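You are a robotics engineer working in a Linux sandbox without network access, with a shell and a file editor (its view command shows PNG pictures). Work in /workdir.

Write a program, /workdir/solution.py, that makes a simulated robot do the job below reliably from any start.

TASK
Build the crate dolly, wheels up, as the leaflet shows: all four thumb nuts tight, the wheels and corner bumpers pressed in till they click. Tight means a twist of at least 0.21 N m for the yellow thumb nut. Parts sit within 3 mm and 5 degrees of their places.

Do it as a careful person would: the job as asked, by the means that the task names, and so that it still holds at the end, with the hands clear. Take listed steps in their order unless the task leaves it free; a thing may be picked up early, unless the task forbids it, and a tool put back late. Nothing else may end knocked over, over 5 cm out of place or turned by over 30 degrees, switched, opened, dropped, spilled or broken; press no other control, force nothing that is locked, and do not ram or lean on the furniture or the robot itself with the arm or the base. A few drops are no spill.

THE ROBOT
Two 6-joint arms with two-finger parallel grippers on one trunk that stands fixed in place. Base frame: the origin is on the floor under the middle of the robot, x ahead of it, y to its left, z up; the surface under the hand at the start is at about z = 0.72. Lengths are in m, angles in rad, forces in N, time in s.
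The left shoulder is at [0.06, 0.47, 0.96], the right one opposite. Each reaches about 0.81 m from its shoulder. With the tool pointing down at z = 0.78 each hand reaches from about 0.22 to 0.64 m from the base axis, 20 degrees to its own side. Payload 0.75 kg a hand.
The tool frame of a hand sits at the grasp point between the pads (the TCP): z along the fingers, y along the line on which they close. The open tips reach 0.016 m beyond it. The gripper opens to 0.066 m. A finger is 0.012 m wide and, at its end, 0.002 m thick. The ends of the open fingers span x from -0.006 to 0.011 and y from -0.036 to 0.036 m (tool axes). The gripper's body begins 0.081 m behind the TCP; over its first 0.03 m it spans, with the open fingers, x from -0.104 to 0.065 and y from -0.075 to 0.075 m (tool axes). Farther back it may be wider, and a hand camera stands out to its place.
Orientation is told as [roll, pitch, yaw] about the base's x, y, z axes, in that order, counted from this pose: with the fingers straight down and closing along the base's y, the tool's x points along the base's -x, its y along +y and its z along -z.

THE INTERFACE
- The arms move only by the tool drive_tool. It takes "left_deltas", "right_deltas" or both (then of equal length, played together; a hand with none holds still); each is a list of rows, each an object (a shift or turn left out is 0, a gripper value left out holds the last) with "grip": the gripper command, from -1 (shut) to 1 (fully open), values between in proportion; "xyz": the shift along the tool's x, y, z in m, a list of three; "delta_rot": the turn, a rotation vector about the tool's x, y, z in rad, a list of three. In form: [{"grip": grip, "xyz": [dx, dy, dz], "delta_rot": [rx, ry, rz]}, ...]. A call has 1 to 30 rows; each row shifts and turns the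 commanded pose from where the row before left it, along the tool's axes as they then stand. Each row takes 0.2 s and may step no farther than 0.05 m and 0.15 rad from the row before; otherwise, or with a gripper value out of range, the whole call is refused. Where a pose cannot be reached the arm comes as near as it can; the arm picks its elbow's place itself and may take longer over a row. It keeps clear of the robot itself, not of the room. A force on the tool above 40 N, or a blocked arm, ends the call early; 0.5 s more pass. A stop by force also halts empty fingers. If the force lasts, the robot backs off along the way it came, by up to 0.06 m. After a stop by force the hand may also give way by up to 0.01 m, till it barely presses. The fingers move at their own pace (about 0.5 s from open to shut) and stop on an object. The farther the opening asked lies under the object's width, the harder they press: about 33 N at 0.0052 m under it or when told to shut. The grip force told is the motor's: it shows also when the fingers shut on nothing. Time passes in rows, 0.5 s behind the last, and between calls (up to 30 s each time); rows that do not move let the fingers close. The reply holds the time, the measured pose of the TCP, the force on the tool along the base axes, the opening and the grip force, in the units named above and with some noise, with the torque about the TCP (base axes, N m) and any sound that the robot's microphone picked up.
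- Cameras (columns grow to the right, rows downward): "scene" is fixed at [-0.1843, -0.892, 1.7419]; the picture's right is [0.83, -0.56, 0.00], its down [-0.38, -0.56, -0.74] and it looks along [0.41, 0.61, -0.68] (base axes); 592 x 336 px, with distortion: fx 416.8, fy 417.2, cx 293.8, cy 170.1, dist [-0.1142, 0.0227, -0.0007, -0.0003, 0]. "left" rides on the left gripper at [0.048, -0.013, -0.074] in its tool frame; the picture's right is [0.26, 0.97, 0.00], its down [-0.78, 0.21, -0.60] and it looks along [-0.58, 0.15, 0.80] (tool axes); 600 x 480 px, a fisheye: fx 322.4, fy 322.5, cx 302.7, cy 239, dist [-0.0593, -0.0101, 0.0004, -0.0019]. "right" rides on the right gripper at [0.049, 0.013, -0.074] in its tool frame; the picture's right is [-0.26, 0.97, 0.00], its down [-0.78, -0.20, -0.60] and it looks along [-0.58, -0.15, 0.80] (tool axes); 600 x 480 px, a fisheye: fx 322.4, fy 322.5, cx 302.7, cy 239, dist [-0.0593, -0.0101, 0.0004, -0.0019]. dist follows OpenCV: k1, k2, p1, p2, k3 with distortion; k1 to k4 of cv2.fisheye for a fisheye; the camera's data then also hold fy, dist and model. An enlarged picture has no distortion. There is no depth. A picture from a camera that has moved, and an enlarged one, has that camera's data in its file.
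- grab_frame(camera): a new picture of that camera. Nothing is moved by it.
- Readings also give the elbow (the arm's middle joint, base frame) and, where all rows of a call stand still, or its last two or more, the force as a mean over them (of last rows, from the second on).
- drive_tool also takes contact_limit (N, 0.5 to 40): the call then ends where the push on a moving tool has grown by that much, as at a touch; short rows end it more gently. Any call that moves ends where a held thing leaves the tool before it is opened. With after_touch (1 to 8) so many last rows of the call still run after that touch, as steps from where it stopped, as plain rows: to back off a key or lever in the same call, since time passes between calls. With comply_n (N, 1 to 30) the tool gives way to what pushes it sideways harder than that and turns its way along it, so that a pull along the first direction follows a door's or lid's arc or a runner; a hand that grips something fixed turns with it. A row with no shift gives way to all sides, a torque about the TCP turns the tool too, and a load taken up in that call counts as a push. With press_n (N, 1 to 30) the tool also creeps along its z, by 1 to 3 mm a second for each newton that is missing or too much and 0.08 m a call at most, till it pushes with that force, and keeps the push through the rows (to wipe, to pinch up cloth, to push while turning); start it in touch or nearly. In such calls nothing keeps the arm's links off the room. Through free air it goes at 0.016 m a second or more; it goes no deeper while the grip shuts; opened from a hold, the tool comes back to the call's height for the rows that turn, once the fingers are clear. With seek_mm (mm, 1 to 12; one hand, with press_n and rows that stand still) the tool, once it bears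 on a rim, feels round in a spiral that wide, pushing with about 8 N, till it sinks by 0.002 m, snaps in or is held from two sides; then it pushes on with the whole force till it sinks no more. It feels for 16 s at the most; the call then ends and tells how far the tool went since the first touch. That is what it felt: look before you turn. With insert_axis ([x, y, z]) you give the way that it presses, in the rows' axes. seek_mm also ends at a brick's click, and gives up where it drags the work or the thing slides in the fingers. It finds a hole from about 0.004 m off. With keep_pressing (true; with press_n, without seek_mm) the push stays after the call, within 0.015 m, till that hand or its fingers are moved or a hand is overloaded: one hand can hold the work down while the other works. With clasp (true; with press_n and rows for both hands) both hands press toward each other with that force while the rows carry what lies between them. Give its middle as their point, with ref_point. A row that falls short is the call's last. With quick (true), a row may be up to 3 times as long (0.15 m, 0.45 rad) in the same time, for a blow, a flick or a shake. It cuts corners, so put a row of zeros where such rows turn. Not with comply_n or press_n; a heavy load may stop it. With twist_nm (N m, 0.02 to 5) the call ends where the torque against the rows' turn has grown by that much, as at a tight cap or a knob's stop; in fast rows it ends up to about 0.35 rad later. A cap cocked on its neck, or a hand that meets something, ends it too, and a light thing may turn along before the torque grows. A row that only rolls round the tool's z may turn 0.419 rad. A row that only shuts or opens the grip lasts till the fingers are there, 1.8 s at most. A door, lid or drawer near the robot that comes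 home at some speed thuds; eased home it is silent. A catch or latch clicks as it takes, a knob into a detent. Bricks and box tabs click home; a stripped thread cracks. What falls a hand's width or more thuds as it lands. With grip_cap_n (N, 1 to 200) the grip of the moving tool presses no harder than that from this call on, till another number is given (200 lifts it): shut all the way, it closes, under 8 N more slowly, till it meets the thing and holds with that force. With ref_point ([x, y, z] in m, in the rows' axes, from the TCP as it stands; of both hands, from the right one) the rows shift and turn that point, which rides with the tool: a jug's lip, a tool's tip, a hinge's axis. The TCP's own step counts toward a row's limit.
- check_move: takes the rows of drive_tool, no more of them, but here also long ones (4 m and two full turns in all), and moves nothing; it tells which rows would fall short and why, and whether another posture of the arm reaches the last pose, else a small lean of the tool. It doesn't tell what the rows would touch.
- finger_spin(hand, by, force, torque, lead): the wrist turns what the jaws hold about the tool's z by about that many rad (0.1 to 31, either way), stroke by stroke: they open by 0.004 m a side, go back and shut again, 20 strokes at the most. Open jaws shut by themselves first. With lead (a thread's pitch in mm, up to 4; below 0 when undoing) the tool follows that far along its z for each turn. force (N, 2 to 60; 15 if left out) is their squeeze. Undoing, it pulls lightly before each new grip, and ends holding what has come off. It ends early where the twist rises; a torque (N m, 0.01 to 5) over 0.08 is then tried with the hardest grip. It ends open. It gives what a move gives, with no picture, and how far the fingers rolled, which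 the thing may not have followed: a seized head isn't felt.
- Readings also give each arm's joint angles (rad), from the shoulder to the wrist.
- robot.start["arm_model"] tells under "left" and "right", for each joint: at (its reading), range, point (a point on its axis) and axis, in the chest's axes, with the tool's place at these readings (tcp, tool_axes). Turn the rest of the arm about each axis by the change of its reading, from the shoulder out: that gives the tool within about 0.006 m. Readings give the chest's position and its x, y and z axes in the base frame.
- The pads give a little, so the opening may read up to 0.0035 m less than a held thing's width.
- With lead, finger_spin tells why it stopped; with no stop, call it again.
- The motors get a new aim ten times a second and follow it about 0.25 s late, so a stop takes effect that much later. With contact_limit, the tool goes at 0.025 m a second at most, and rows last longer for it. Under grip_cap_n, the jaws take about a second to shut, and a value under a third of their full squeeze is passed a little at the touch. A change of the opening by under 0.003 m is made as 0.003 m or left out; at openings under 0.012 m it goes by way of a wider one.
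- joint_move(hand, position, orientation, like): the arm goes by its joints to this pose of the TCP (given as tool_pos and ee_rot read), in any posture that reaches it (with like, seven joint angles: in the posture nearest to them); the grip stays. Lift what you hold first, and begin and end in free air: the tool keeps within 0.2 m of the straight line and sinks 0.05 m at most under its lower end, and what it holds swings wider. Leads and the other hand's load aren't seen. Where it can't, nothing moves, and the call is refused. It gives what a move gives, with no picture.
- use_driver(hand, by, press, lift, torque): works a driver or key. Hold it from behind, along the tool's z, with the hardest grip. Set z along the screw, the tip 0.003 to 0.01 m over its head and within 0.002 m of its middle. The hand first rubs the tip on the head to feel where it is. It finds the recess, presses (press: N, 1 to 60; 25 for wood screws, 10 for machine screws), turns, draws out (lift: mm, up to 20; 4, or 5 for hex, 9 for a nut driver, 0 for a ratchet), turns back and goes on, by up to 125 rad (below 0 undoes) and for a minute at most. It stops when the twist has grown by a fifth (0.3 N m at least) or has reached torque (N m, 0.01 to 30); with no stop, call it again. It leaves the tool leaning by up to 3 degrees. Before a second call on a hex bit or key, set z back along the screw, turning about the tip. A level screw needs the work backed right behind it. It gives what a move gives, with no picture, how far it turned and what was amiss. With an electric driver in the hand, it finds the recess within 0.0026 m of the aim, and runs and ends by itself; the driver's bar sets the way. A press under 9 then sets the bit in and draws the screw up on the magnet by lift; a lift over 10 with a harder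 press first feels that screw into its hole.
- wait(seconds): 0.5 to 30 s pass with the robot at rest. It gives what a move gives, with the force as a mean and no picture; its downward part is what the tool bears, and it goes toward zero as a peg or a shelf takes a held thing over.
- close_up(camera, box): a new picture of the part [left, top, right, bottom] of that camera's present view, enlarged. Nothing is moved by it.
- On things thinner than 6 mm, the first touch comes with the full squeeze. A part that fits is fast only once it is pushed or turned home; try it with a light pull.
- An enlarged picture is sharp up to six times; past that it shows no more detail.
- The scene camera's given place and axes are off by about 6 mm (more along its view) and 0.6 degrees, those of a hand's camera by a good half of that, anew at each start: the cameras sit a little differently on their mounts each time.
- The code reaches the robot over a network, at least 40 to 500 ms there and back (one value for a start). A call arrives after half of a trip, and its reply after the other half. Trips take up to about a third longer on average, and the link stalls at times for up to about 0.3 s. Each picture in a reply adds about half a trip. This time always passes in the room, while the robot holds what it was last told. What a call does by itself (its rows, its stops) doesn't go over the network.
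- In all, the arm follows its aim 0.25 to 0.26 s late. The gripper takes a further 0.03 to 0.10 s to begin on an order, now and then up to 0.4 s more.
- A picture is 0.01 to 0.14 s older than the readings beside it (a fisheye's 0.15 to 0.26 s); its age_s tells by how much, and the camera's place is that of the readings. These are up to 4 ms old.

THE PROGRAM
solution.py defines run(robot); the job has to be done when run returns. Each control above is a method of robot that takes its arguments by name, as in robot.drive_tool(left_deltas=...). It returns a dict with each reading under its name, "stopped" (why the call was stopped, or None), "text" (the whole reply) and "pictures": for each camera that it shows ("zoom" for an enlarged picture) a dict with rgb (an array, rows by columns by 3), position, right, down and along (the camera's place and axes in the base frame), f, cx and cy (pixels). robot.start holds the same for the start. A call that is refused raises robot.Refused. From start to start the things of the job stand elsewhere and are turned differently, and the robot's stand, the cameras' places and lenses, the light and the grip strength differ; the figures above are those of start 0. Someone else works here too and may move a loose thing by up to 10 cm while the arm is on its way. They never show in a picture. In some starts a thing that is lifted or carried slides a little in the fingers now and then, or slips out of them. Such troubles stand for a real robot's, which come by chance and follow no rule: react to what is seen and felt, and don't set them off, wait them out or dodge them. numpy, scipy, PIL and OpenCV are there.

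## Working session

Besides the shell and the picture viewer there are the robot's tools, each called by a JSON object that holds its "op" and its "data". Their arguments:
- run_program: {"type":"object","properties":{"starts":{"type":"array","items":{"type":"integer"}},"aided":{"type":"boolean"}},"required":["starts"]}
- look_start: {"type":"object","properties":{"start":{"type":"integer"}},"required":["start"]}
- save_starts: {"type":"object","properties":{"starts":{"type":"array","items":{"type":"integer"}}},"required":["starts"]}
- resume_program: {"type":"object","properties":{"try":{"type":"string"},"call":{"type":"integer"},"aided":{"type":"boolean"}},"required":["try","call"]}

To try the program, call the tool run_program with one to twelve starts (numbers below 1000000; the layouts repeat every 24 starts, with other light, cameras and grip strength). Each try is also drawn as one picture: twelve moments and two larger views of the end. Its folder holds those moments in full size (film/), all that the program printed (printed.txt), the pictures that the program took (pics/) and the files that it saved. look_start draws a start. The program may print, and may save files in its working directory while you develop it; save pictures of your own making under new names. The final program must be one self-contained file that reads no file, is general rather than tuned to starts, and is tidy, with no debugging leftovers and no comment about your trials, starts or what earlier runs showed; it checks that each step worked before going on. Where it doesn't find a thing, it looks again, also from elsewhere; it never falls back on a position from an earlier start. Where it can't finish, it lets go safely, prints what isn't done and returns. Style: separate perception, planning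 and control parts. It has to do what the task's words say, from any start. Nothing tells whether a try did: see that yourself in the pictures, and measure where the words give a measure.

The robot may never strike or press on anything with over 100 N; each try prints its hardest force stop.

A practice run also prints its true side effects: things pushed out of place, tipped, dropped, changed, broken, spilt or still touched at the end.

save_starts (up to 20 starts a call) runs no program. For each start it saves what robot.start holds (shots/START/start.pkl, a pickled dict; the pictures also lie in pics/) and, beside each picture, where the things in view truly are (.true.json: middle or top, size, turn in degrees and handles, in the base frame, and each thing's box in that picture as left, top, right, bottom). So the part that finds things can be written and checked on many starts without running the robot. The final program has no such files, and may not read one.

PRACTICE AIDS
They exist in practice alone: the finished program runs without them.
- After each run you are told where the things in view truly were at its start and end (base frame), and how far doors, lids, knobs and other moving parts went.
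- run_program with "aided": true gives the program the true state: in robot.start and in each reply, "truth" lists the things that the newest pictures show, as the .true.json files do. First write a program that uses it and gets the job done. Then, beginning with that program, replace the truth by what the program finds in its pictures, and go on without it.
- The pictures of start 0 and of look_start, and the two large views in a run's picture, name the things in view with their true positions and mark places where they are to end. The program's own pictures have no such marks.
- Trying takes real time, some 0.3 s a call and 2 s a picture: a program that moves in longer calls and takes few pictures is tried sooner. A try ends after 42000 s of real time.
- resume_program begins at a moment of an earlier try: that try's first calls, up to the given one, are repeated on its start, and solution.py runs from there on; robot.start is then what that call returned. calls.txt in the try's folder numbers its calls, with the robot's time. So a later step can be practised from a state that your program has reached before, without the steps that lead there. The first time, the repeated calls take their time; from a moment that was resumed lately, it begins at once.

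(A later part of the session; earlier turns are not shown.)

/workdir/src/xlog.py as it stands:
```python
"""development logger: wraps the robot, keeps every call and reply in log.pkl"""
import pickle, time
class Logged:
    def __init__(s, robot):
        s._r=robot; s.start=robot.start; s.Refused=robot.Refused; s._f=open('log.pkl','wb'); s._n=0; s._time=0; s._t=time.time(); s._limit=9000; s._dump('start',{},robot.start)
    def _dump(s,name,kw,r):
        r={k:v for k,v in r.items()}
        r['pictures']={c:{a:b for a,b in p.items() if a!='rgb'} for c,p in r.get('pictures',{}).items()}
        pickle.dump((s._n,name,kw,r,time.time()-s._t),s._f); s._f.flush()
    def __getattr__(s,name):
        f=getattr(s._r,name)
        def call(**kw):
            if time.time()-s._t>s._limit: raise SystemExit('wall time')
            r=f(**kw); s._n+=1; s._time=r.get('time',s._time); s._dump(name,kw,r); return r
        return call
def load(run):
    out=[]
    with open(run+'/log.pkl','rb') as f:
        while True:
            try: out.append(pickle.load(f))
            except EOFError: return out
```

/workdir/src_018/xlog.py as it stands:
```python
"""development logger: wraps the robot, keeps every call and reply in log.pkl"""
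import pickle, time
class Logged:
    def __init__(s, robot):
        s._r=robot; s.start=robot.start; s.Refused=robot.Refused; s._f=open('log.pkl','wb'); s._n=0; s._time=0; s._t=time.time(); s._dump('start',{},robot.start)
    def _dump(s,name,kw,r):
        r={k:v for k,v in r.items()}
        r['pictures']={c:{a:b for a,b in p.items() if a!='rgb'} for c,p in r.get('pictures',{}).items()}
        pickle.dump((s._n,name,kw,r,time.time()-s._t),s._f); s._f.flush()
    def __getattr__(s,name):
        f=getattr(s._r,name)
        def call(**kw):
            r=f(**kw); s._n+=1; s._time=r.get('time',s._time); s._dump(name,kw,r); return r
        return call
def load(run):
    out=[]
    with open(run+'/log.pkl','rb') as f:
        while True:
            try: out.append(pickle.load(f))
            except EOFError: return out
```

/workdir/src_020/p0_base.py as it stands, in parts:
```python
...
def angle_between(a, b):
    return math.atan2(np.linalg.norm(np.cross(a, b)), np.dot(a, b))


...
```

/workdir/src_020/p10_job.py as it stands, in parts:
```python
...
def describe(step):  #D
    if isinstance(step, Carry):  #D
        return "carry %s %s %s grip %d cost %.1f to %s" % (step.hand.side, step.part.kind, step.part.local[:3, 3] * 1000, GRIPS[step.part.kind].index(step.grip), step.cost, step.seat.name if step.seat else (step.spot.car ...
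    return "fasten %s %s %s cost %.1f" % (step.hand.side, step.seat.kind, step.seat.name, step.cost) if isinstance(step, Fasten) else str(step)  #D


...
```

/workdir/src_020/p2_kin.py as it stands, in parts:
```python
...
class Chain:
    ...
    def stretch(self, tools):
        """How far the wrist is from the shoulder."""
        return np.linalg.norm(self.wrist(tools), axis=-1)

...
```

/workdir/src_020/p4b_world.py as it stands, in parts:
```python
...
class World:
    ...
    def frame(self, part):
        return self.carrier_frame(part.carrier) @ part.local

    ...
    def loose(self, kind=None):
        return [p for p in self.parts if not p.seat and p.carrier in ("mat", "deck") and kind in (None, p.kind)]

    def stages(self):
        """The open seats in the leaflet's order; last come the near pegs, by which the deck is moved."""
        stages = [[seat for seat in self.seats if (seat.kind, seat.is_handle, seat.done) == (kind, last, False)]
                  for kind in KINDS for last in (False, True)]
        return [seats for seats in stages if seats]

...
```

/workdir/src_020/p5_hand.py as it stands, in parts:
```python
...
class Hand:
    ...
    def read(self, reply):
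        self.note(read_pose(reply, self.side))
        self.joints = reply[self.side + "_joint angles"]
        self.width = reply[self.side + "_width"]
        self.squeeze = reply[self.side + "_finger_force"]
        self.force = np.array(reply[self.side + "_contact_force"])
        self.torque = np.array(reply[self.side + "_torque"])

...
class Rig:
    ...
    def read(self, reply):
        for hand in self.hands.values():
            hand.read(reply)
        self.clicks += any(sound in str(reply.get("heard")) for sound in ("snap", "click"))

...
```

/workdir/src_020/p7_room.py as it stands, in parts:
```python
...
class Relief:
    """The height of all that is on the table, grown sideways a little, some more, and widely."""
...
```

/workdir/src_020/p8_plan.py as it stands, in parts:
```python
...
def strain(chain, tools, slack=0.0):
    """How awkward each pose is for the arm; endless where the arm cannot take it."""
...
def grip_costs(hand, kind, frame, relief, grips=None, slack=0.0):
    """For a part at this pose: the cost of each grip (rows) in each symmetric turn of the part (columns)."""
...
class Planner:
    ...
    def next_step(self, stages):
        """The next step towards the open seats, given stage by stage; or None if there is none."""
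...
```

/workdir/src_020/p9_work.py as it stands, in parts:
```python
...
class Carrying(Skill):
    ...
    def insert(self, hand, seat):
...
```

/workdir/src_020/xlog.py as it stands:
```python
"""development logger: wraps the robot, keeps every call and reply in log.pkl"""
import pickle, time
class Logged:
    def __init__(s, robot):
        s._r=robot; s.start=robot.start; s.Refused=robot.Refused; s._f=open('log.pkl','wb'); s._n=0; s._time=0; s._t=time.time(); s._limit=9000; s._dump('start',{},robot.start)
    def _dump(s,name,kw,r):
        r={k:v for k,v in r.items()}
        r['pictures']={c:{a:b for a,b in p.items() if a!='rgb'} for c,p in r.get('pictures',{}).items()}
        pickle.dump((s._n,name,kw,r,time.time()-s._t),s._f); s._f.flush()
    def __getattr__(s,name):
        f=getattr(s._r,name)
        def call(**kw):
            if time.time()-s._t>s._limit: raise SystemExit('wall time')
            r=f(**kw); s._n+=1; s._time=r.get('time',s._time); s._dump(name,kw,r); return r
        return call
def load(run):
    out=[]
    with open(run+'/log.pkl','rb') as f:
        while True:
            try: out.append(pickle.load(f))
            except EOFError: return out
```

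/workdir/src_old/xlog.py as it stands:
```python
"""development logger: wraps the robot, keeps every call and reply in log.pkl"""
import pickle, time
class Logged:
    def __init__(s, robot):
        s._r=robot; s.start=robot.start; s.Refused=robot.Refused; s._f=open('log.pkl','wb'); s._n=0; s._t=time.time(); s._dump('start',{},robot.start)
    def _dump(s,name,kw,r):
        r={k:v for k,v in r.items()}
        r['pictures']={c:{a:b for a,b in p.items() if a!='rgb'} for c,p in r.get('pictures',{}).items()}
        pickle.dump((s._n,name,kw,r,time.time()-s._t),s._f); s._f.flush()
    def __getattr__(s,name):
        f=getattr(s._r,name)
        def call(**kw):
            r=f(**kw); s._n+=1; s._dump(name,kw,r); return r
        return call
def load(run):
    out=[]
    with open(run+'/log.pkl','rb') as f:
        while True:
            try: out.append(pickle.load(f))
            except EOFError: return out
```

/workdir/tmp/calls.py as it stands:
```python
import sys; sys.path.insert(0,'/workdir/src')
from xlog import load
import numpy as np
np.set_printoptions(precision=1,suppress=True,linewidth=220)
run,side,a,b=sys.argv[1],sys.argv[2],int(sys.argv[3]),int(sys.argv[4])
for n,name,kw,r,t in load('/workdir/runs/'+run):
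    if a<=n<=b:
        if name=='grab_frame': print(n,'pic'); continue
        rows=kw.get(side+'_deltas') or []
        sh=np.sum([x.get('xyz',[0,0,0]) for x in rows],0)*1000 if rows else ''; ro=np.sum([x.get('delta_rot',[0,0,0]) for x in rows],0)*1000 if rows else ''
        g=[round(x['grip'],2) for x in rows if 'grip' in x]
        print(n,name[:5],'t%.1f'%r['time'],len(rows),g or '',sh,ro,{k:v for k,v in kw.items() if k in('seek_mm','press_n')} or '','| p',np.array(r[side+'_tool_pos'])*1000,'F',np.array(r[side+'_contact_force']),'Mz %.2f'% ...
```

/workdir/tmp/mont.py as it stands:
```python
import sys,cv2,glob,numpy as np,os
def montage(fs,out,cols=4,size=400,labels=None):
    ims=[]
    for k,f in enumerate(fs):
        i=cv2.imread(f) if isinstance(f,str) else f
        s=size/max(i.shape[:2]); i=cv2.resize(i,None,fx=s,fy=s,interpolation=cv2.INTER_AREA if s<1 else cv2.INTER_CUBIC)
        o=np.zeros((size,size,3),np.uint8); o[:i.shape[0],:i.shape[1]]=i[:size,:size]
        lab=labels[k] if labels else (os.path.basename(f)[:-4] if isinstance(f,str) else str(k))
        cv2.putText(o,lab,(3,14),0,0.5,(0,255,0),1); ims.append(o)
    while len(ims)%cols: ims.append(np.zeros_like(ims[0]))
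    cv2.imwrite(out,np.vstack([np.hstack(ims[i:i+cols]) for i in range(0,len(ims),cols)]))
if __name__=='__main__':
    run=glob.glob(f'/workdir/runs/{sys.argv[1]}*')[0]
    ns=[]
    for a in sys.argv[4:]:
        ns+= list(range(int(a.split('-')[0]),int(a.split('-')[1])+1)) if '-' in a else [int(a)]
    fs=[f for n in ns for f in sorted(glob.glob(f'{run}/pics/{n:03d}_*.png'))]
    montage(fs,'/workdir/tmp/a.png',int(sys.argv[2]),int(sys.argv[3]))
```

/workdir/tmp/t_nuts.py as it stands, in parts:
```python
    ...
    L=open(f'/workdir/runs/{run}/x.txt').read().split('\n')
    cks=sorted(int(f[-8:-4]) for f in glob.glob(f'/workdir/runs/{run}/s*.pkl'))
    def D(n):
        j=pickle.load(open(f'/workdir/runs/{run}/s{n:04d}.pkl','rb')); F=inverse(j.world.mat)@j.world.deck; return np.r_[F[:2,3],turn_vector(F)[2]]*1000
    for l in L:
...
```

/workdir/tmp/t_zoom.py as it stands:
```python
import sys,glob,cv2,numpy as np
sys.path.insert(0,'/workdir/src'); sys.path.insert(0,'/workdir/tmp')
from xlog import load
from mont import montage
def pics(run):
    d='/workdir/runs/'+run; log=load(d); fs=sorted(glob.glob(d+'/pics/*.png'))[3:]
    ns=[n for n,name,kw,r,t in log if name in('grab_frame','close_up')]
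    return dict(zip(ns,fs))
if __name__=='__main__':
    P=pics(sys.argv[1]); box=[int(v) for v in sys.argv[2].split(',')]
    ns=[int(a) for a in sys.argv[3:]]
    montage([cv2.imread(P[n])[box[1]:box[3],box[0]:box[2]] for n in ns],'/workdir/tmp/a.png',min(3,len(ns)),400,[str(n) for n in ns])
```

View /workdir/tmp/a.png

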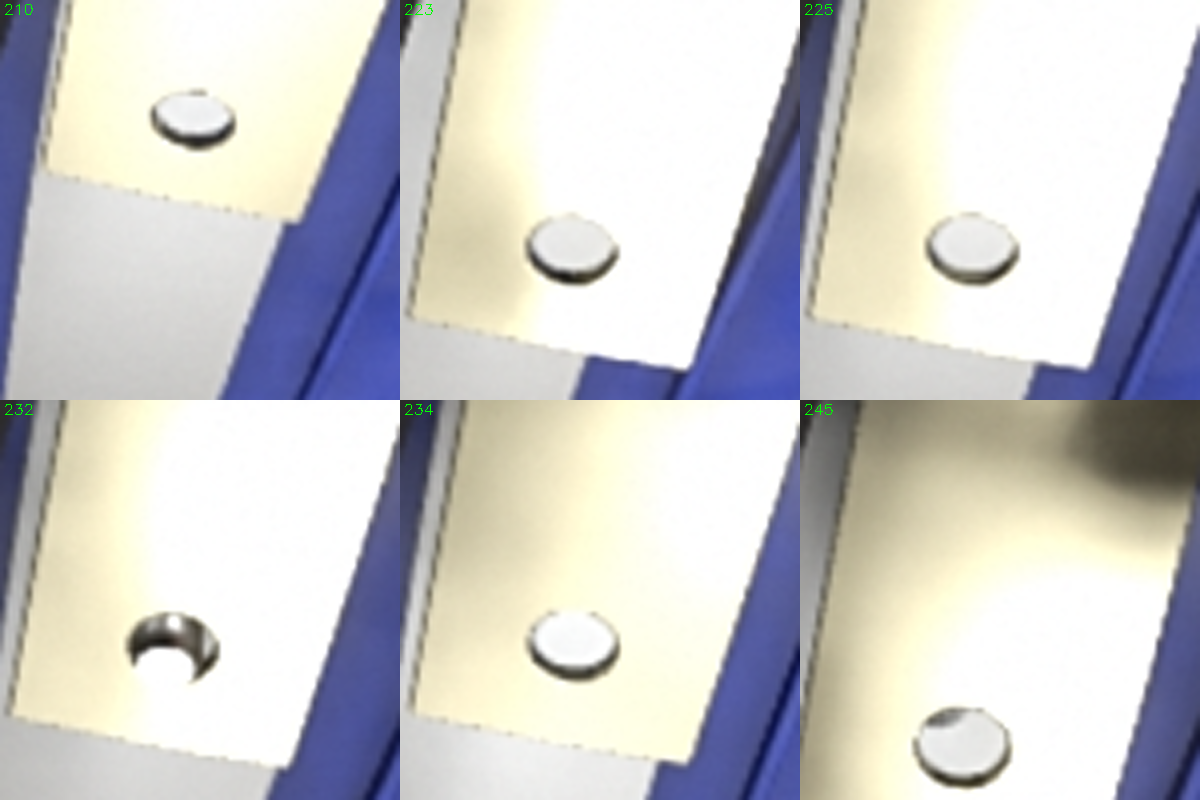

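```bash
cd /workdir
python3 - <<'E'
import re,glob
for d in sorted(glob.glob('/workdir/runs/020_start*')):
    L=open(d+'/x.txt').read().split('\n'); cur=None; out=[]
    for l in L:
        if 'STEP' in l:
            if cur: out.append(cur)
            cur=[l.split('STEP')[1][8:30]] if 'fasten' in l and 'nut' in l else None
        elif cur is not None and 'verify nut' in l:
            cur.append(re.findall(r'-?\d+\.\d*',l.split('[')[1])[1])
        elif cur is not None and 'TROUBLE' in l: cur.append('T:'+l.split('TROUBLE')[1][:25])
    if cur: out.append(cur)
    for c in out: print(d[-2:],' '.join(c))
E
```

```text
12 right nut near right c 6.5 7.2 6.6 5.7 4.5 3.9 2.7 1.5 0.3 T: stopped in row 2 (right 
13 right nut far right co 7.7 7.4 6.6 5.6 4.5 3.5 2.2 1.2 0.3 0.6
13 right nut far left cos 7.5 7.7 7.2 6. 5.1 3.7 2.9 1.9 0.4 0.4
13 right nut near left co 7.7 7.9 7.4 6.4 5.4 4.4 2.9 2. 0.9 0.7
13 right nut near right c 8.1 8. 7.1 6.1 5. 4. 3.1 1.9 0.9 T: stopped in row 2 (right 
13 right nut near right c 0.7 0.4 1.1
14 left nut far left cost 8.2 8.3 7.7 6.5 5.4 4.5 3.3 2.3 0.8 -0.
14 right nut near right c 7.5 7.4 6.8 6. 5.2 4.4 4.1 1.9 T: the deck is not where it
14 right nut near right c 0.3 0.2 0.
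15 right nut far right co 7.8 7.4 7.9 6.9 5.9 4.7 3.7 2.7 1.7 0.7 0.2
15 left nut far left cost 8.4 8.5 7.5 6.5 5.4 4.2 3.1 1.9 0.8 0.4
15 right nut near right c 7.9 7.5 7.1 6.2 5.9 5.1 4.3 3.1 1.9 2. T: the near right nut does 
15 right nut near right c 2.1 1.4 0.5
15 left nut near left cos 8.3 8.2 8.1 7.1 6.2 5. 4.1 2.8 1.8 1.7 T: the near left nut does n
15 left nut near left cos 1.1 0.7 T: stopped in row 2 (left h
15 left nut near left cos 0.9 0.4 0.9
16 right nut far right co 8. 8.2 7.2 6.2 5.2 3.9 3. 1.9 1.1 0.7
16 left nut far left cost 8.4 8.5 7.7 6.4 5.3 4. 3.1 1.9 0.9 T: stopped in row 2 (left h
16 left nut far left cost 1.1 1.1 0.3
16 right nut near right c 7.6 7.2 6.8 5.8 4.9 3.6 2.8 1.6 T: the deck is not where it
16 right nut near right c 0.2 0.6 T: stopped in row 2 (right 
16 right nut near right c 0.2 0.1 T: stopped in row 2 (right 
16 left nut near right co 0.6 0.7 T: stopped in row 2 (left h
16 left nut near right co 0.6 0.7 T: stopped in row 2 (left h
17 left nut far left cost 8. 8. 7.7 6.5 5.6 4.6 3.7 2.6 1. 0.5
17 right nut far right co 8.2 7.9 8.1 7. 5.9 5.4 4.2 3.3 2.1 1.2
17 right nut near right c 7.2 6.7 6.7 5.9 5. 4. 3.2 1.9 0.8 0.2
17 left nut near left cos 7.7 8.3 7.4 6.5 5.5 4.3 3.2 2.4 1. -0.8
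20 right nut near right c 7.8 8.1 7.8 6.9 5.3 4. 3.2 2.1 0.9 1.2
20 left nut near left cos 9.1 9.2 7.5 6.8 5.7 4.8 3.5 2.2 1.4 0.9
20 left nut far left cost 7.9 8.1 7.3 6. 4.9 3.8 2.8 1.7 0.5 -0.1
20 right nut far right co 7.7 8.1 7. 6.1 5.1 4. T: the deck is not where it
22 right nut far right co 8.4 8.6 8.1 7.2 6. 5.3 4.1 3.1 2.1 T: stopped in row 2 (right 
22 right nut far right co 1.4 1.8 T: stopped in row 2 (right 
22 right nut far right co 1.7 1.8 T: stopped in row 2 (right 
22 right nut far right co 1.8 1.7 T: stopped in row 2 (right 
22 right nut far right co 1.7 1.8 T: stopped in row 2 (right 
22 right nut far right co 1.5 1.7 T: stopped in row 2 (right 
22 right nut far right co 1.9 1.7 T: stopped in row 2 (right 
23 right nut far right co 7.5 7.8 6.8 5.8 4.8 3.7 2.6 1.4 T: the deck is not where it
23 left nut near left cos 7.7 8.1 7.1 6.1 5.3 3.9 3. 1.8 0.6 T: stopped in row 2 (left h
23 left nut near left cos 0.5 0.3 T: stopped in row 2 (left h
23 left nut near left cos 0.5 0.5 T: stopped in row 2 (left h
23 left nut near left cos 0.6 0.3 T: stopped in row 2 (left h
23 right nut far right co 0.6 0.5 T: stopped in row 2 (right 
23 right nut far right co 0.2 0.4 T: stopped in row 2 (right 
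```

```bash
cd /workdir; cat > tmp/t_stuck.py <<'E'
import sys,pickle,glob; sys.path.insert(0,'/workdir/src')
from p10_job import *
np.set_printoptions(precision=0,suppress=True,linewidth=200)
def last(run,n=None):
    f=sorted(glob.glob(f'/workdir/runs/{run}/s*.pkl'))[-1] if n is None else f'/workdir/runs/{run}/s{n:04d}.pkl'
    return pickle.load(open(f,'rb'))
if __name__=='__main__':
  for a in sys.argv[1:]:
    a=a.split(':'); job=last(a[0],int(a[1]) if len(a)>1 else None); w=job.world; P=job.planner
    print(a,'mat',w.mat[:2,3]*1000,'station',np.array(P.station)*1000,'target',P.target,'open',[(s.kind,s.name,bool(s.part)) for s in w.stages()[0]])
    print('  ',' '.join('%s%s%s%s'%(p.kind[:2],p.carrier[0],(p.local[:3,3]*1000).round().astype(int).tolist(),'r%d'%p.regrips if p.regrips else '') for p in w.loose()).replace(', ',','))
    st=P.next_step(w.stages()); print('   ->',describe(st))
E
python3 tmp/t_stuck.py 020_start14 020_start18 020_start19 020_start21
```

```text
['020_start14'] mat [542.  30.] station [-72.  28.] target None open [('nut', 'far right', True), ('nut', 'near left', False)]
   whm[15,-329,25] bum[-104,-383,0] bum[205,-354,-7] num[62,109,0]r1 whm[-72,465,13] bum[80,481,-8] whm[164,399,19] bum[163,316,-1] whm[106,-329,24]
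   -> None
['020_start18'] mat [547.  74.] station [-134.   56.] target (-0.135, 0.055) open [('brace', 'far', False)]
   whm[16,-328,25] num[-80,-307,0] num[-47,-452,-11] fom[-55,-258,0] fom[72,-258,0] bum[43,-428,-5] bum[129,-440,-9] fom[-62,385,0]r1 bum[87,387,1] bum[-9,369,1] num[-194,331,-7] num[62,330,-1]r1 whm[92,495,13] whm[152,319,20] fom[-142,401,1] brm[24,-399,12]
   -> None
['020_start19'] mat [539. -79.] station [-132.  -33.] target None open [('fork', 'near left', False)]
   num[-65,-325,-1] whm[15,-328,25] bum[5,-422,-2] bum[173,-455,-6] num[-133,-442,-6] whm[187,-329,13] whm[69,381,20] num[-194,248,-7] num[-109,366,0] bum[-63,505,-6] whm[26,489,13] bum[150,387,0] fom[89,168,0]
   -> None
['020_start21'] mat [483. -29.] station [41. -0.] target (-0.094, 0.022) open [('brace', 'far', False)]
   brd[-13,1,4]r1 fom[-55,-258,0] num[-65,-325,-1] whm[15,-329,25] whm[105,-328,25] bum[54,-413,1] num[-138,-454,-7] fom[110,-255,1] bum[182,-410,-3] fom[-55,258,0] bum[67,337,-1] bum[-42,362,0] num[21,384,1]r1 whm[-190,189,13] num[-112,416,-1] fom[73,258,0] whm[165,325,18]
   -> None
```

```bash
cd /workdir; for s in 12 13 14 15 16 17 18 19 20 21 22 23; do echo "$s: $(grep -E 'STEP Shift|SEARCH' runs/020_start$s/x.txt | sed -E 's/STEP Shift.station=//' | tr '\n' ';' | cut -c1-260)"; done; echo; grep -E "ADMIT|FORGET|SEARCH|STEP|TROUBLE" runs/020_start18/x.txt | cut -c1-100 | head -50
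```

```text
12: 92 (-0.094, -0.022));166 SEARCH fork 0;
13: 219 (-0.094, 0.022));
14: 36 SEARCH wheel 0;165 (-0.135, -0.022));
15: 81 (-0.094, -0.022));
16: 82 (-0.094, -0.022));
17: 131 (-0.05, 0.022));
18: 36 SEARCH fork 0;143 SEARCH brace 0;158 SEARCH wheel 0;202 (-0.135, 0.055));
19: 107 (-0.135, -0.033));263 SEARCH fork 0;
20: 572 (-0.05, -0.011));820 (-0.05, -0.011));832 (-0.05, -0.011));843 (-0.05, -0.011));862 (-0.05, -0.011));874 (-0.05, -0.011));
21: 
22: 125 (-0.094, 0.055));218 SEARCH fork 0;
23: 130 SEARCH fork 0;134 (-0.094, 0.022));

5 ADMIT fork 0.47 [ 498.8 -194.9  725.7] tilt 0
5 ADMIT wheel 0.60 [ 568.  -267.7  750.4] tilt 89
5 ADMIT wheel 0.59 [ 658.4 -269.3  751.3] tilt 89
7 ADMIT nut 0.57 [ 474.1 -246.9  725.8] tilt 1
11 ADMIT nut 0.49 [ 503.  -391.6  719.9] tilt 0
13 ADMIT bumper 0.67 [ 594.6 -365.7  721.7] tilt 15
15 ADMIT fork 0.47 [ 499.1 -196.9  726.5] tilt 0
15 ADMIT fork 0.38 [ 626.  -198.6  726.3] tilt 0
15 ADMIT bumper 0.82 [ 594.8 -366.3  723.5] tilt 16
17 ADMIT bumper 0.79 [ 680.4 -383.6  718.1] tilt 0
22 ADMIT fork 0.50 [613.9 329.8 727.4] tilt 1
22 ADMIT bumper 0.97 [628.  458.9 726.7] tilt 0
22 ADMIT bumper 0.84 [532.5 438.7 727.3] tilt 0
24 ADMIT nut 0.79 [348.1 401.3 719.9] tilt 0
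24 ADMIT nut 0.71 [351.4 204.5 719.5] tilt 0
30 ADMIT wheel 0.83 [635.1 568.2 738.1] tilt 0
32 ADMIT wheel 0.76 [696.9 393.4 745.2] tilt 1
36 SEARCH fork 0
40 ADMIT fork 0.38 [402.3 473.2 727. ] tilt 2
40 STEP carry left brace [-135.4  172.2   10.1] grip 2 cost 1.8 to near
72 STEP carry left nut [-194.   135.3   -6.4] grip 0 cost 0.0 to ('mat', array([ 60., 330.,   0.]))
91 STEP carry left fork [ 70.8 258.    1.4] grip 1 cost 1.5 to ('mat', array([-60., 385.,   0.]))
110 STEP carry right brace [-135.  -171.8    9.7] grip 6 cost 3.1 to ('mat', array([   0., -385.,   
127 TROUBLE something is in the way of the hand
134 TROUBLE something is in the way of the hand
139 TROUBLE something is in the way of the hand
143 SEARCH brace 0
146 FORGET wheel [ 654.3 -260.4  749.8]
158 ADMIT brace 0.45 [ 575.1 -323.4  738.1] tilt 70
158 SEARCH wheel 0
202 STEP Shift(station=(-0.135, 0.055))
231 STEP None
```

```bash
cd /workdir; awk '$1>=110 && $1<=143' runs/020_start18/x.txt | grep -v "anchor" | cut -c1-150; python3 tmp/calls.py 020_start18 right 120 128 | cut -c1-220; python3 tmp/t_zoom.py 020_start18 0,0,600,480 5 123 146
```

```text
110   refit fork 0.63 281 [-1.2 -0.3  0.7  2.   3.9  0.6]
110 CHECKPOINT t=201 cpu=17
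110 STEP carry right brace [-135.  -171.8    9.7] grip 6 cost 3.1 to ('mat', array([   0., -385.,    0.]))
112 go left 17 [305.  500.  955.7] lean 0 q [ 1.2 -3.1 22.5 -0.3 12.   0.8] miss [ 0.4  0.7  0.4  0.3  6.7 -3.7]
113 go right 17 [ 413.  -119.8  799.1] lean 8 q [ 7.2  6.2 15.5  1.7  9.1 -8.6] miss [ 1.6  0.9 -0.3 -3.3 -1.   2.4]
114   refit brace 0.76 251 [ 0.4 -1.8  1.5 -1.  -2.3  3.5]
116   refit brace 0.74 272 [ 0.   0.6 -0.5 -0.8 -0.9 -0.3]
120   at grip [-0.   1.1  0.9  2.6 -4.2  1. ]
121   gripped 39.40 28.60
123 go right 15 [ 526.8 -310.3  788.8] lean 8 q [ 3.1  6.3 15.8  0.1  8.5  4. ] miss [  1.8   2.3   1.9   1.1 -10.9  -2.7]
124   refit brace 0.52 245 [  1.4  -0.1  -2.9 -10.7  28.3   1. ]
127 TROUBLE something is in the way of the hand
127 CHECKPOINT t=233 cpu=18
128 go right 4 [ 525.  -310.4  791. ] lean 10 q [ 3.1  6.1 16.2  0.   8.1  4.2] miss [  2.5   1.2   4.1   6.  -11.3  -0.7]
131   refit brace 0.57 249 [  -1.8    0.     5.1   -2.  -130.2    0.9]
134 TROUBLE something is in the way of the hand
134 CHECKPOINT t=242 cpu=19
135 go right 6 [ 528.4 -310.4  788.8] lean 2 q [ 3.   6.9 14.7  0.7 10.   3.6] miss [ 0.7  0.   2.8  6.  -7.7 -0.7]
136   refit brace 0.60 267 [  -0.3   -0.1    4.    -6.5 -130.9   -3.5]
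139 TROUBLE something is in the way of the hand
139 CHECKPOINT t=250 cpu=19
143 CHECKPOINT t=256 cpu=19
143 SEARCH brace 0
120 drive t220.4 2  [-3.2 -1.  -9.3] [ 7.1 -8.7 -3.9]  | p [ 409.7 -132.6  755.4] F [-2.  -1.  -3.3] Mz -0.02 w 55.1 q6 0.848  
121 drive t222.1 1 [-1.0] [0 0 0] [0 0 0]  | p [ 410.  -132.4  755.8] F [-1.8 -0.5  0.8] Mz -0.10 w 39.4 q6 0.848  
122 drive t223.9 5  [ -6.1   1.5 -34.1] [ 2.5 -6.4 -2.9]  | p [ 408.8 -133.5  781.5] F [ 0.5  0.3 -9.4] Mz -0.11 w 39.4 q6 0.922  
123 drive t228.1 17  [  51.2 -188.2   -4.9] [ 179.9   -1.6 1572.4]  | p [ 516.1 -322.5  787.1] F [-1.8 -0.2  2. ] Mz -0.05 w 39.4 q6 0.855  
124 pic
125 drive t230.5 5  [ 3.3 -0.5 31.5] [ -8.  -35.8   6.5]  | p [ 520.  -319.3  761.8] F [-1.4 -0.6 11.8] Mz 0.03 w 39.4 q6 0.737  
126 drive t231.7 2  [ 1.9 -2.   4.6] [0.3 3.2 7.9]  | p [ 521.  -318.8  761. ] F [-0.8 -0.2 17.8] Mz 0.12 w 39.4 q6 0.724  
127 drive t232.9 2  [ 2.6 -1.4  3.1] [0.3 8.2 7.8]  | p [ 521.1 -319.2  760.4] F [ 1.2  0.2 19.3] Mz 0.14 w 39.4 q6 0.714  
128 drive t234.9 6  [ -7.5   3.9 -42.4] [ -4.5  -5.5 -16.9]  | p [ 513.6 -322.   786.8] F [-3.9 -0.9  1.3] Mz 0.04 w 39.4 q6 0.808  Traceback (most recent call last):
  File "/workdir/tmp/t_zoom.py", line 12, in <module>
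    montage([cv2.imread(P[n])[box[1]:box[3],box[0]:box[2]] for n in ns],'/workdir/tmp/a.png',min(3,len(ns)),400,[str(n) for n in ns])
                        ~^^^
KeyError: 123
```

```bash
cd /workdir; python3 -c "
import sys; sys.path.insert(0,'tmp')
from mont import montage
import cv2,glob
fs=[glob.glob('runs/020_start18/o%04d*'%n)[0] for n in (124,131)]
montage(fs,'tmp/a.png',2,600)
"
```

```text
(no output)
```

View /workdir/tmp/a.png

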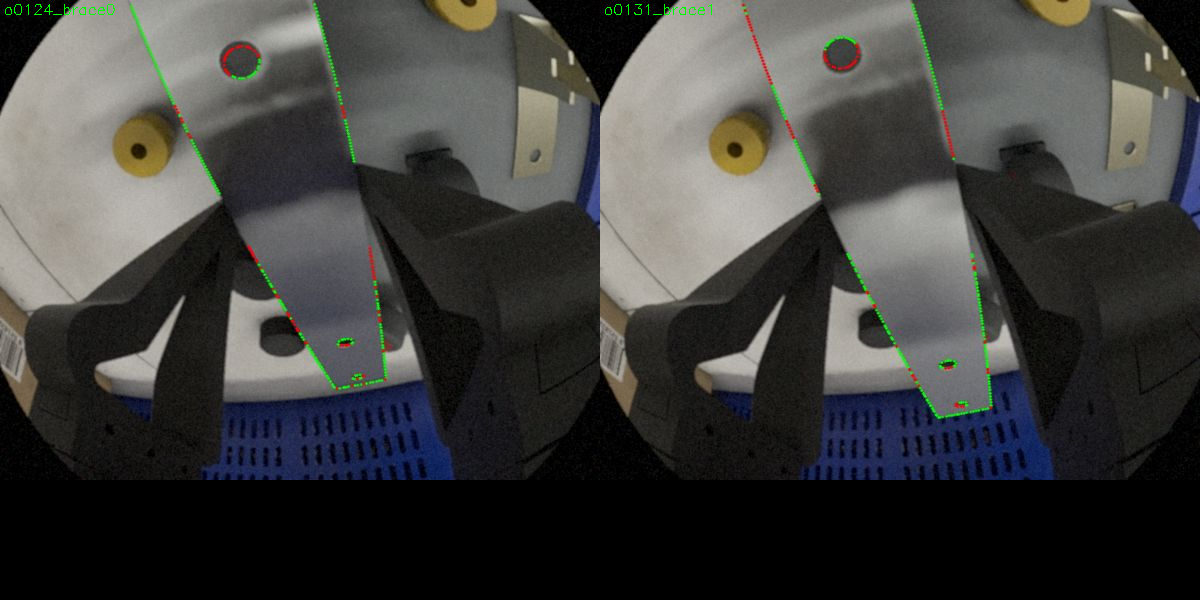

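```bash
cd /workdir; cat > tmp/t_s2.py <<'E'
from t_stuck import *
np.set_printoptions(precision=1)
def info(job,p):
    w=job.world; F=w.frame(p); R=Relief(w,[p])
    print(p.kind,'base',F[:3,3]*1000,'yaw %.0f tilt %.0f score %.2f'%(math.degrees(math.atan2(F[1,0],F[0,0])),math.degrees(angle_between(F[:3,2],EZ)),p.score))
    for h in job.rig.hands.values():
        tools=F@SYMMETRIES[p.kind]@np.array([g.tool for g in GRIPS[p.kind]])[:,None]
        print('  ',h.side,'strain',strain(h.chain,tools).min().round(1),'min stretch %.3f'%h.chain.stretch(tools).min(),'cost',grip_costs(h,p.kind,F,R).min().round(1))
job=last('020_start19'); info(job,job.world.loose('fork')[0])
job=last('020_start21'); info(job,[p for p in job.world.loose('wheel') if p.local[0,3]<-.15][0])
job=last('020_start14'); info(job,job.world.loose('nut')[0])
E
cd tmp; python3 t_s2.py; cd ..; grep -E "ADMIT|FORGET|SEARCH|STEP|TROUBLE" runs/020_start14/x.txt | awk '$1>400' | cut -c1-110;  grep -E "ADMIT|FORGET|SEARCH|STEP|TROUBLE" runs/020_start23/x.txt | awk '$1>100 && $1<140' | cut -c1-110; grep -E "ADMIT|FORGET|SEARCH|STEP|TROUBLE" runs/020_start19/x.txt | awk '$1>230' | cut -c1-110; grep -E "ADMIT|FORGET|SEARCH|STEP|TROUBLE" runs/020_start22/x.txt | awk '$1>190 && $1<260' | cut -c1-110; grep -E "ADMIT|FORGET|SEARCH|STEP|TROUBLE" runs/020_start12/x.txt | awk '$1>140 && $1<330' | cut -c1-110
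```

```text
fork base [627.4  88.9 725.8] yaw 116 tilt 0 score 0.62
   left strain inf min stretch 0.628 cost inf
   right strain inf min stretch 0.666 cost inf
wheel base [292.  158.4 739.3] yaw -1 tilt 2 score 0.67
   left strain 0.0 min stretch 0.239 cost 0.5
   right strain 1.1 min stretch 0.495 cost 1.6
nut base [601.4 140.3 725.7] yaw -44 tilt 0 score 0.79
   left strain 0.6 min stretch 0.491 cost inf
   right strain inf min stretch 0.671 cost inf
403 STEP carry left nut [-15.9 326.5  -1. ] grip 1 cost 0.1 to far left
446 TROUBLE the far left nut does not go on
457 STEP carry right nut [ -65.2 -325.3   -0.1] grip 1 cost 0.1 to far right
499 STEP carry left nut [-98.8 387.6  -0.7] grip 0 cost 0.1 to far left
521 TROUBLE something is in the way of the hand
531 STEP carry left nut [-108.1   77.3    0.4] grip 7 cost 0.3 to far left
558 STEP fasten left nut far left cost 0.1
656 STEP carry right nut [-123.8 -454.2   -7.5] grip 0 cost 1.0 to near right
686 STEP fasten right nut near right cost 0.0
768 TROUBLE the deck is not where it was
777 STEP fasten right nut near right cost 1.0
795 STEP None
105 STEP carry left fork [ 72.4 258.7   0.1] grip 0 cost 3.2 to ('mat', array([-60., 385.,   0.]))
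126 STEP carry right fork [ 146.  -234.2    0.6] grip 8 cost 2.9 to ('mat', array([  20., -385.,    0.]))
130 TROUBLE the fork is no longer there
130 SEARCH fork 0
134 ADMIT fork 0.61 [ 607.1 -290.   725.9] tilt 0
134 STEP Shift(station=(-0.094, 0.022))
259 STEP carry left fork [ 71.8 258.5   0.4] grip 2 cost 3.1 to near left
263 TROUBLE the fork is no longer there
263 SEARCH fork 0
270 ADMIT fork 0.62 [627.4  88.9 725.8] tilt 0
270 STEP None
207 STEP carry right fork [ -55.5 -258.3    1.3] grip 0 cost 0.8 to far right
218 TROUBLE stopped in row 5 (right hand): the held thing left the tool; the commanded pose is now the measure
218 SEARCH fork 0
221 ADMIT fork 0.64 [ 441.7 -336.   726.4] tilt 0
221 STEP carry right fork [ -59.6 -258.2    0.4] grip 1 cost 0.7 to far right
244 STEP carry right fork [  71.7 -258.4    0.7] grip 0 cost 2.0 to near right
153 STEP carry right fork [ -55.  -258.1    0.3] grip 0 cost 0.9 to far right
166 TROUBLE stopped in row 15 (right hand): the held thing left the tool; the commanded pose is now the measur
166 SEARCH fork 0
171 ADMIT fork 0.44 [ 458.  -173.2  748.3] tilt 12
171 STEP carry right fork [  71.8 -257.9   -0. ] grip 1 cost 1.4 to far right
222 TROUBLE the far right fork does not go on
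232 STEP carry right fork [ -14.5 -101.     6. ] grip 7 cost 1.5 to far right
281 TROUBLE the far right fork does not go on
290 STEP carry left fork [-54.9 258.8   0.1] grip 0 cost 1.7 to far left
```

```bash
cd /workdir; ls runs | grep -E "^01[56]"; grep -n -iE "bump|grip" runs/015*/x.txt | cut -c1-140 | head -20; grep -hE -A1 "at grip" runs/020_start1[357]/x.txt | grep gripped | awk '{print $3"/"$4}' | tr '\n' ' '; cat tmp/calls.py
```

```text
015_start0
016_start0
016_start14
016_start19
34:226 gripped at [ 465.4 -358.5  775.1] F [-6.7 -1.9  3.2] Mz 0.06 w 19.0 sq 33 cmd-read [3.8 3.1 6.1]
69:259 locate bumper 0.73 n120 [ 1.4  1.1 -0.9 -0.9 -4.6  0. ] at [ 396.4 -438.9  724.6]
72:267 locate bumper 0.71 n146 [ 0.4 -0.2  0.1 -1.4 -4.5 -0. ] at [ 396.8 -439.1  724.7]
74:274 gripped at [ 404.4 -439.   747.2] F [-4.2 -0.8  4.3] Mz -0.06 w 31.1 sq 33 cmd-read [ -2.   -5.9 -16. ]
77:276 inhand bumper 0.40 n119 [ 0.9  0.6 -0.9  4.5 -4.5 -2.1]
83:285 inhand bumper 0.36 n119 [ 0.  -0.1  0.3 -5.3  5.5  2.2]
86:292 inhand bumper 0.63 n141 [  0.2  -0.8   0.8  -2.5 -11.7   1.6]
88:298 SAVED bumper call 298
118:313 inhand bumper 0.65 n152 [-0.4 -0.3  1.1  2.6 -4.4  0.1]
121:317 locate bumper 0.85 n128 [ 0.2  0.2 -0.5  4.1 -8.2  0.1] at [ 352.8 -210.2  741.5]
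122:317 SAVED bumped call 317
39.60/33.10 39.60/32.70 32.20/33.30 32.20/32.60 32.40/33.10 32.40/33.50 32.20/33.00 28.00/33.70 28.00/32.80 28.80/32.50 28.20/33.30 19.00/33.20 19.00/33.20 48.40/32.80 48.60/33.20 30.40/31.10 30.80/32.30 30.80/31.80 30.80/31.10 30.80/33.30 30.80/32.00 39.50/32.80 39.50/33.00 39.50/33.00 39.50/33.00 32.20/32.70 32.20/33.00 32.50/32.20 32.20/33.00 28.30/32.80 28.30/32.50 28.70/32.50 28.30/32.30 48.60/33.00 48.60/32.90 48.60/33.20 48.60/33.10 31.50/32.70 31.10/33.00 31.80/32.10 31.80/32.20 31.80/33.10 39.50/32.80 28.80/32.40 39.50/33.30 32.20/32.60 39.70/33.40 32.20/32.60 32.50/32.50 32.50/33.00 32.20/32.70 28.80/33.20 28.80/33.10 28.80/32.90 28.60/32.60 48.60/33.10 48.60/33.40 48.60/33.40 48.60/32.60 31.00/32.20 31.70/32.40 31.70/32.70 31.00/31.80 31.70/33.30 31.20/33.00 31.00/33.30 31.50/31.50 import sys; sys.path.insert(0,'/workdir/src')
from xlog import load
import numpy as np
np.set_printoptions(precision=1,suppress=True,linewidth=220)
run,side,a,b=sys.argv[1],sys.argv[2],int(sys.argv[3]),int(sys.argv[4])
for n,name,kw,r,t in load('/workdir/runs/'+run):
    if a<=n<=b:
        if name=='grab_frame': print(n,'pic'); continue
        rows=kw.get(side+'_deltas') or []
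        sh=np.sum([x.get('xyz',[0,0,0]) for x in rows],0)*1000 if rows else ''; ro=np.sum([x.get('delta_rot',[0,0,0]) for x in rows],0)*1000 if rows else ''
        g=[round(x['grip'],2) for x in rows if 'grip' in x]
        print(n,name[:5],'t%.1f'%r['time'],len(rows),g or '',sh,ro,{k:v for k,v in kw.items() if k in('seek_mm','press_n')} or '','| p',np.array(r[side+'_tool_pos'])*1000,'F',np.array(r[side+'_contact_force']),'Mz %.2f'%r[side+'_torque'][2],'w %.1f'%(r[side+'_width']*1000),'q6 %.3f'%r[side+'_joint angles'][5],(r.get('stopped') or '')[:60],r.get('heard') or '')
```

```bash
cd /workdir; awk '($1>=413 && $1<=446) || ($1>=508 && $1<=521)' runs/020_start14/x.txt | grep -vE "anchor mat" | cut -c1-120; grep -h " press " runs/020_start1[357]/x.txt | cut -c1-120 | head -14
```

```text
414 go left 13 [494.7  78.1 824.3] lean 8 q [-7.4  8.9  9.9 -0.5 11.   1.7] miss [  3.4  -0.5   8.   -8.1 -11.5   2.2]
416   anchor deck 0.51 1004 [ 1.3 -0.6 -0.2  5.4  0.8  0.9] 
416   refit nut 0.78 79 [ 0.3 -0.2  0.1 19.3 20.  -0.6]
418   anchor deck 0.52 1012 [ 0.2  0.  -1.2  5.9  2.4  0.9] 
418   refit nut 0.73 82 [-0.1  0.1  0.1  4.1  3.5 -0.3]
421   lined up [ 0.4 -0.2  0.1  0.1 -0.4 -1.9]
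422   lower 4.50 lag 9.08 [-3.3  3.9 10.8]
423 STOP ['stopped in row 3 (left hand): it sank and bears again, or is held from two sides; the commanded pose is now t
424   SEEK 1.56 [ 12.5 -11.4  -3.8]
425   anchor deck 0.51 977 [-0.4  1.3 -2.2  5.1 26.5 17.7] doubt 4
425   refit nut 0.67 83 [-0.2  0.2  0.7 42.4 53.3 -1.5]
425   down [ 4.8  4.8 36.2] [ 12.5 -11.4  -3.8]
427   anchor deck 0.54 1011 [-5.   1.7 -0.6 -0.1 -1.3 12.4] doubt 4
427   refit nut 0.69 81 [ 0.2 -0.2 -0.3 -2.7 -6.6 -0.2]
433   lined up [ 0.5  0.1 -1.2 -0.1 -0.4  0.7]
434   lower 4.50 lag 7.84 [-5.   5.2 12.1]
435 STOP ['stopped in row 3 (left hand): it sank and bears again, or is held from two sides; the commanded pose is now t
436   SEEK 1.28 [ 1.3 -1.6 -0.2]
437   anchor deck 0.46 982 [ 1.3  1.5 -2.5  5.4 19.6  9.9] doubt 4
437   refit nut 0.64 84 [-0.2  0.2  0.7 35.1 49.5 -0.9]
437   down [ 4.2  6.2 37.5] [ 1.3 -1.6 -0.2]
439   anchor deck 0.51 976 [-3.   1.   0.8 -1.3 -0.5 -2.7] doubt 2
439   refit nut 0.65 84 [ 0.1 -0.1 -0.1 -1.8 -4.4 -0.3]
441   lined up [ 0.   0.2 -0.1  0.6  2.2 -2.9]
442   lower 4.50 lag 7.47 [-4.3  4.   9. ]
443 STOP ['stopped in row 3 (left hand): it sank and bears again, or is held from two sides; the commanded pose is now t
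444   SEEK 0.81 [ 1.1 -1.6 -0.3]
445   anchor deck 0.47 976 [-0.7  2.6 -3.4  3.9 13.6 25. ] doubt 2
445   refit nut 0.67 75 [ 0.1 -0.2  0.1 35.2 39.7 -0. ]
445   down [ 3.6  6.4 34.6] [ 1.1 -1.6 -0.3]
446 TROUBLE the far left nut does not go on
446 CHECKPOINT t=839 cpu=46
509   at grip [-0.9  0.8  0.4 -0.7  3.7  0.2]
510   gripped 28.70 33.10
512 go left 15 [491.3  90.4 821.9] lean 1 q [ -7.3   9.8   7.6  -0.4  13.6 -19.6] miss [-0.1  2.7 -2.   4.7  0.7  4.8]
513   anchor deck 0.59 1037 [  0.1  -1.7   0.1  -0.6 -15.1   1.9] 
513   refit nut 0.68 88 [ -0.2  -0.2  -0.1 -40.7  11.3   0.1]
515   anchor deck 0.54 1067 [ 0.1 -1.   0.6  3.7 -5.2  0.7] 
515   refit nut 0.66 88 [ 0.   0.  -0.1 -1.9 -3.6 -0.1]
521 TROUBLE something is in the way of the hand
521 CHECKPOINT t=958 cpu=51
847   press 10 [ 0.  -0.3 13.3] [ 0.2 -0.1 -0. ] miss [-1.1  0.1 -2.5  2.8  7.   0.4] 0
848   press 17 [ 8.7  4.5 20.2] [-0.1  0.2  0. ] miss [-2.2 -0.1 -2.6  1.  14.1  0.3] 1
881   press 10 [ 1.  -0.7 11.4] [ 0.1 -0.2  0.1] miss [ 0.2  0.4 -1.2 -2.8  3.5  0.3] 0
882   press 17 [ 2.4  0.4 16.1] [-0.   0.1  0.1] miss [ 0.2  0.6 -1.2 -2.8  1.2  4.3] 1
924   press 10 [ 1.6 -0.7 10.1] [-0.1 -0.1  0. ] miss [-0.1 -1.4 -2.   2.2 -2.9 -8.5] 0
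925   press 17 [ 12.4 -11.1  18. ] [ 0.1  0.1 -0. ] miss [-0.  -1.3 -1.8  3.3 -1.1 -8.4] 0
926   press 23 [ 7.6 -5.8 22.6] [0.  0.3 0. ] miss [-0.  -1.5 -1.7  3.3 -1.1 -8.4] 1
963   press 10 [-1.3  2.4 10.5] [-0.2 -0.1  0. ] miss [ 1.2 -1.5  1.1 -5.5 -5.1 -4. ] 0
964   press 17 [ 1.2  0.8 15.7] [ 0.1 -0.1 -0.1] miss [  2.3  -2.5   2.8  -8.1 -12.9  -4.9] 1
848   press 10 [ 5.7  3.9 11.2] [-0.1  0.2  0. ] miss [-0.4  0.4 -0.2 -0.9  2.4 -0.1] 0
849   press 17 [-0.7 -1.8 13.9] [ 0.2 -0.3  0. ] miss [-0.4  0.3 -0.2 -2.5  1.1  1.9] 0
850   press 23 [ 3.6  2.  18.7] [-0.1  0.1 -0. ] miss [-0.4  0.4 -0.1 -4.8 -0.8  3.9] 1
888   press 10 [ 6.7 -4.4  9.9] [-0.1 -0.3 -0. ] miss [-0.3 -0.2 -0.2  2.  -1.7  0. ] 0
889   press 17 [ 6.8 -4.5 14.4] [-0.2 -0.2  0. ] miss [ 0.3 -1.  -0.4  6.2 -4.2 -5.9] 0
```

```bash
cd /workdir; python3 tmp/calls.py 020_start14 left 512 522 | cut -c1-160; grep -c "in the way" runs/020_start*/x.txt | tr '\n' ' '; grep -h TROUBLE runs/020_start*/x.txt | sed -E 's/^[0-9]+ TROUBLE //; s/(far|near) (left|right)//; s/row [0-9]+ \((left|right) hand\)//' | cut -c1-70 | sort | uniq -c | sort -rn
```

```text
512 drive t947.9 17  [ 258.7 -218.5  -26.4] [ -31.2   61.3 -471.1]  | p [489.5  72.4 824. ] F [ 1.4 -1.2  3.4] Mz -0.04 w 28.7 q6 1.360  
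513 pic
514 drive t950.4 5  [-1.3  0.2 26. ] [ 10.3 -50.1  -4. ]  | p [490.6  74.2 795.7] F [-4.8  3.9  3.1] Mz 0.00 w 28.7 q6 1.326  
515 pic
516 drive t952.3 2  [ 2.6 -2.9 -4.2] [ 8.2  0.1 -1.2]  | p [492.3  72.  798.2] F [-12.3  12.4   1.5] Mz 0.00 w 28.7 q6 1.340  
517 drive t953.5 2  [  1.4  -1.  -11.5] [17.  10.   7.9]  | p [492.   72.1 796.3] F [ 13.2 -12.6  -2.5] Mz -0.01 w 28.7 q6 1.337  
518 drive t954.8 2  [0.5 1.3 0.4] [-1.3  1.5  1.4]  | p [489.5  72.  793.2] F [ 14.2 -14.6  -3.7] Mz 0.00 w 28.7 q6 1.332  
519 drive t956.0 2  [-1.4 -0.2 -0.7] [ 0.7 -0.4 -1.5]  | p [489.2  72.3 792.9] F [ 16.4 -14.4  -4.8] Mz 0.03 w 28.7 q6 1.332  
520 drive t957.1 2  [-1.3 -0.4 -0.9] [ 0.6 -0.3 -1.4]  | p [488.1  73.3 793.7] F [ 16.6 -15.3  -4.7] Mz -0.01 w 28.7 q6 1.326  
521 drive t958.3 2  [ 0.  -4.   1.1] [  5.9   4.3 -10. ]  | p [492.4  71.1 801.3] F [-1.1  1.2 -1.7] Mz -0.02 w 28.7 q6 1.330  
522 drive t962.5 16  [140.5  82.1 -23.5] [  48.6   25.7 1565.6]  | p [317.8  73.4 812.8] F [ 5.9 -9.1 -3.7] Mz 0.04 w 28.7 q6 0.894  
runs/020_start12/x.txt:0 runs/020_start13/x.txt:1 runs/020_start14/x.txt:1 runs/020_start15/x.txt:0 runs/020_start16/x.txt:0 runs/020_start17/x.txt:0 runs/020_start18/x.txt:3 runs/020_start19/x.txt:0 runs/020_start20/x.txt:7 runs/020_start21/x.txt:0 runs/020_start22/x.txt:0 runs/020_start23/x.txt:0      23 stopped in : the held thing left the tool; the commanded pose is now t
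     19 the fingers did not close on the bumper
     12 something is in the way of the hand
      7 the  fork does not go on
      4 the deck is not where it was
      2 the fork is no longer there
      2 the  nut does not run home
      2 the  nut does not go on
```

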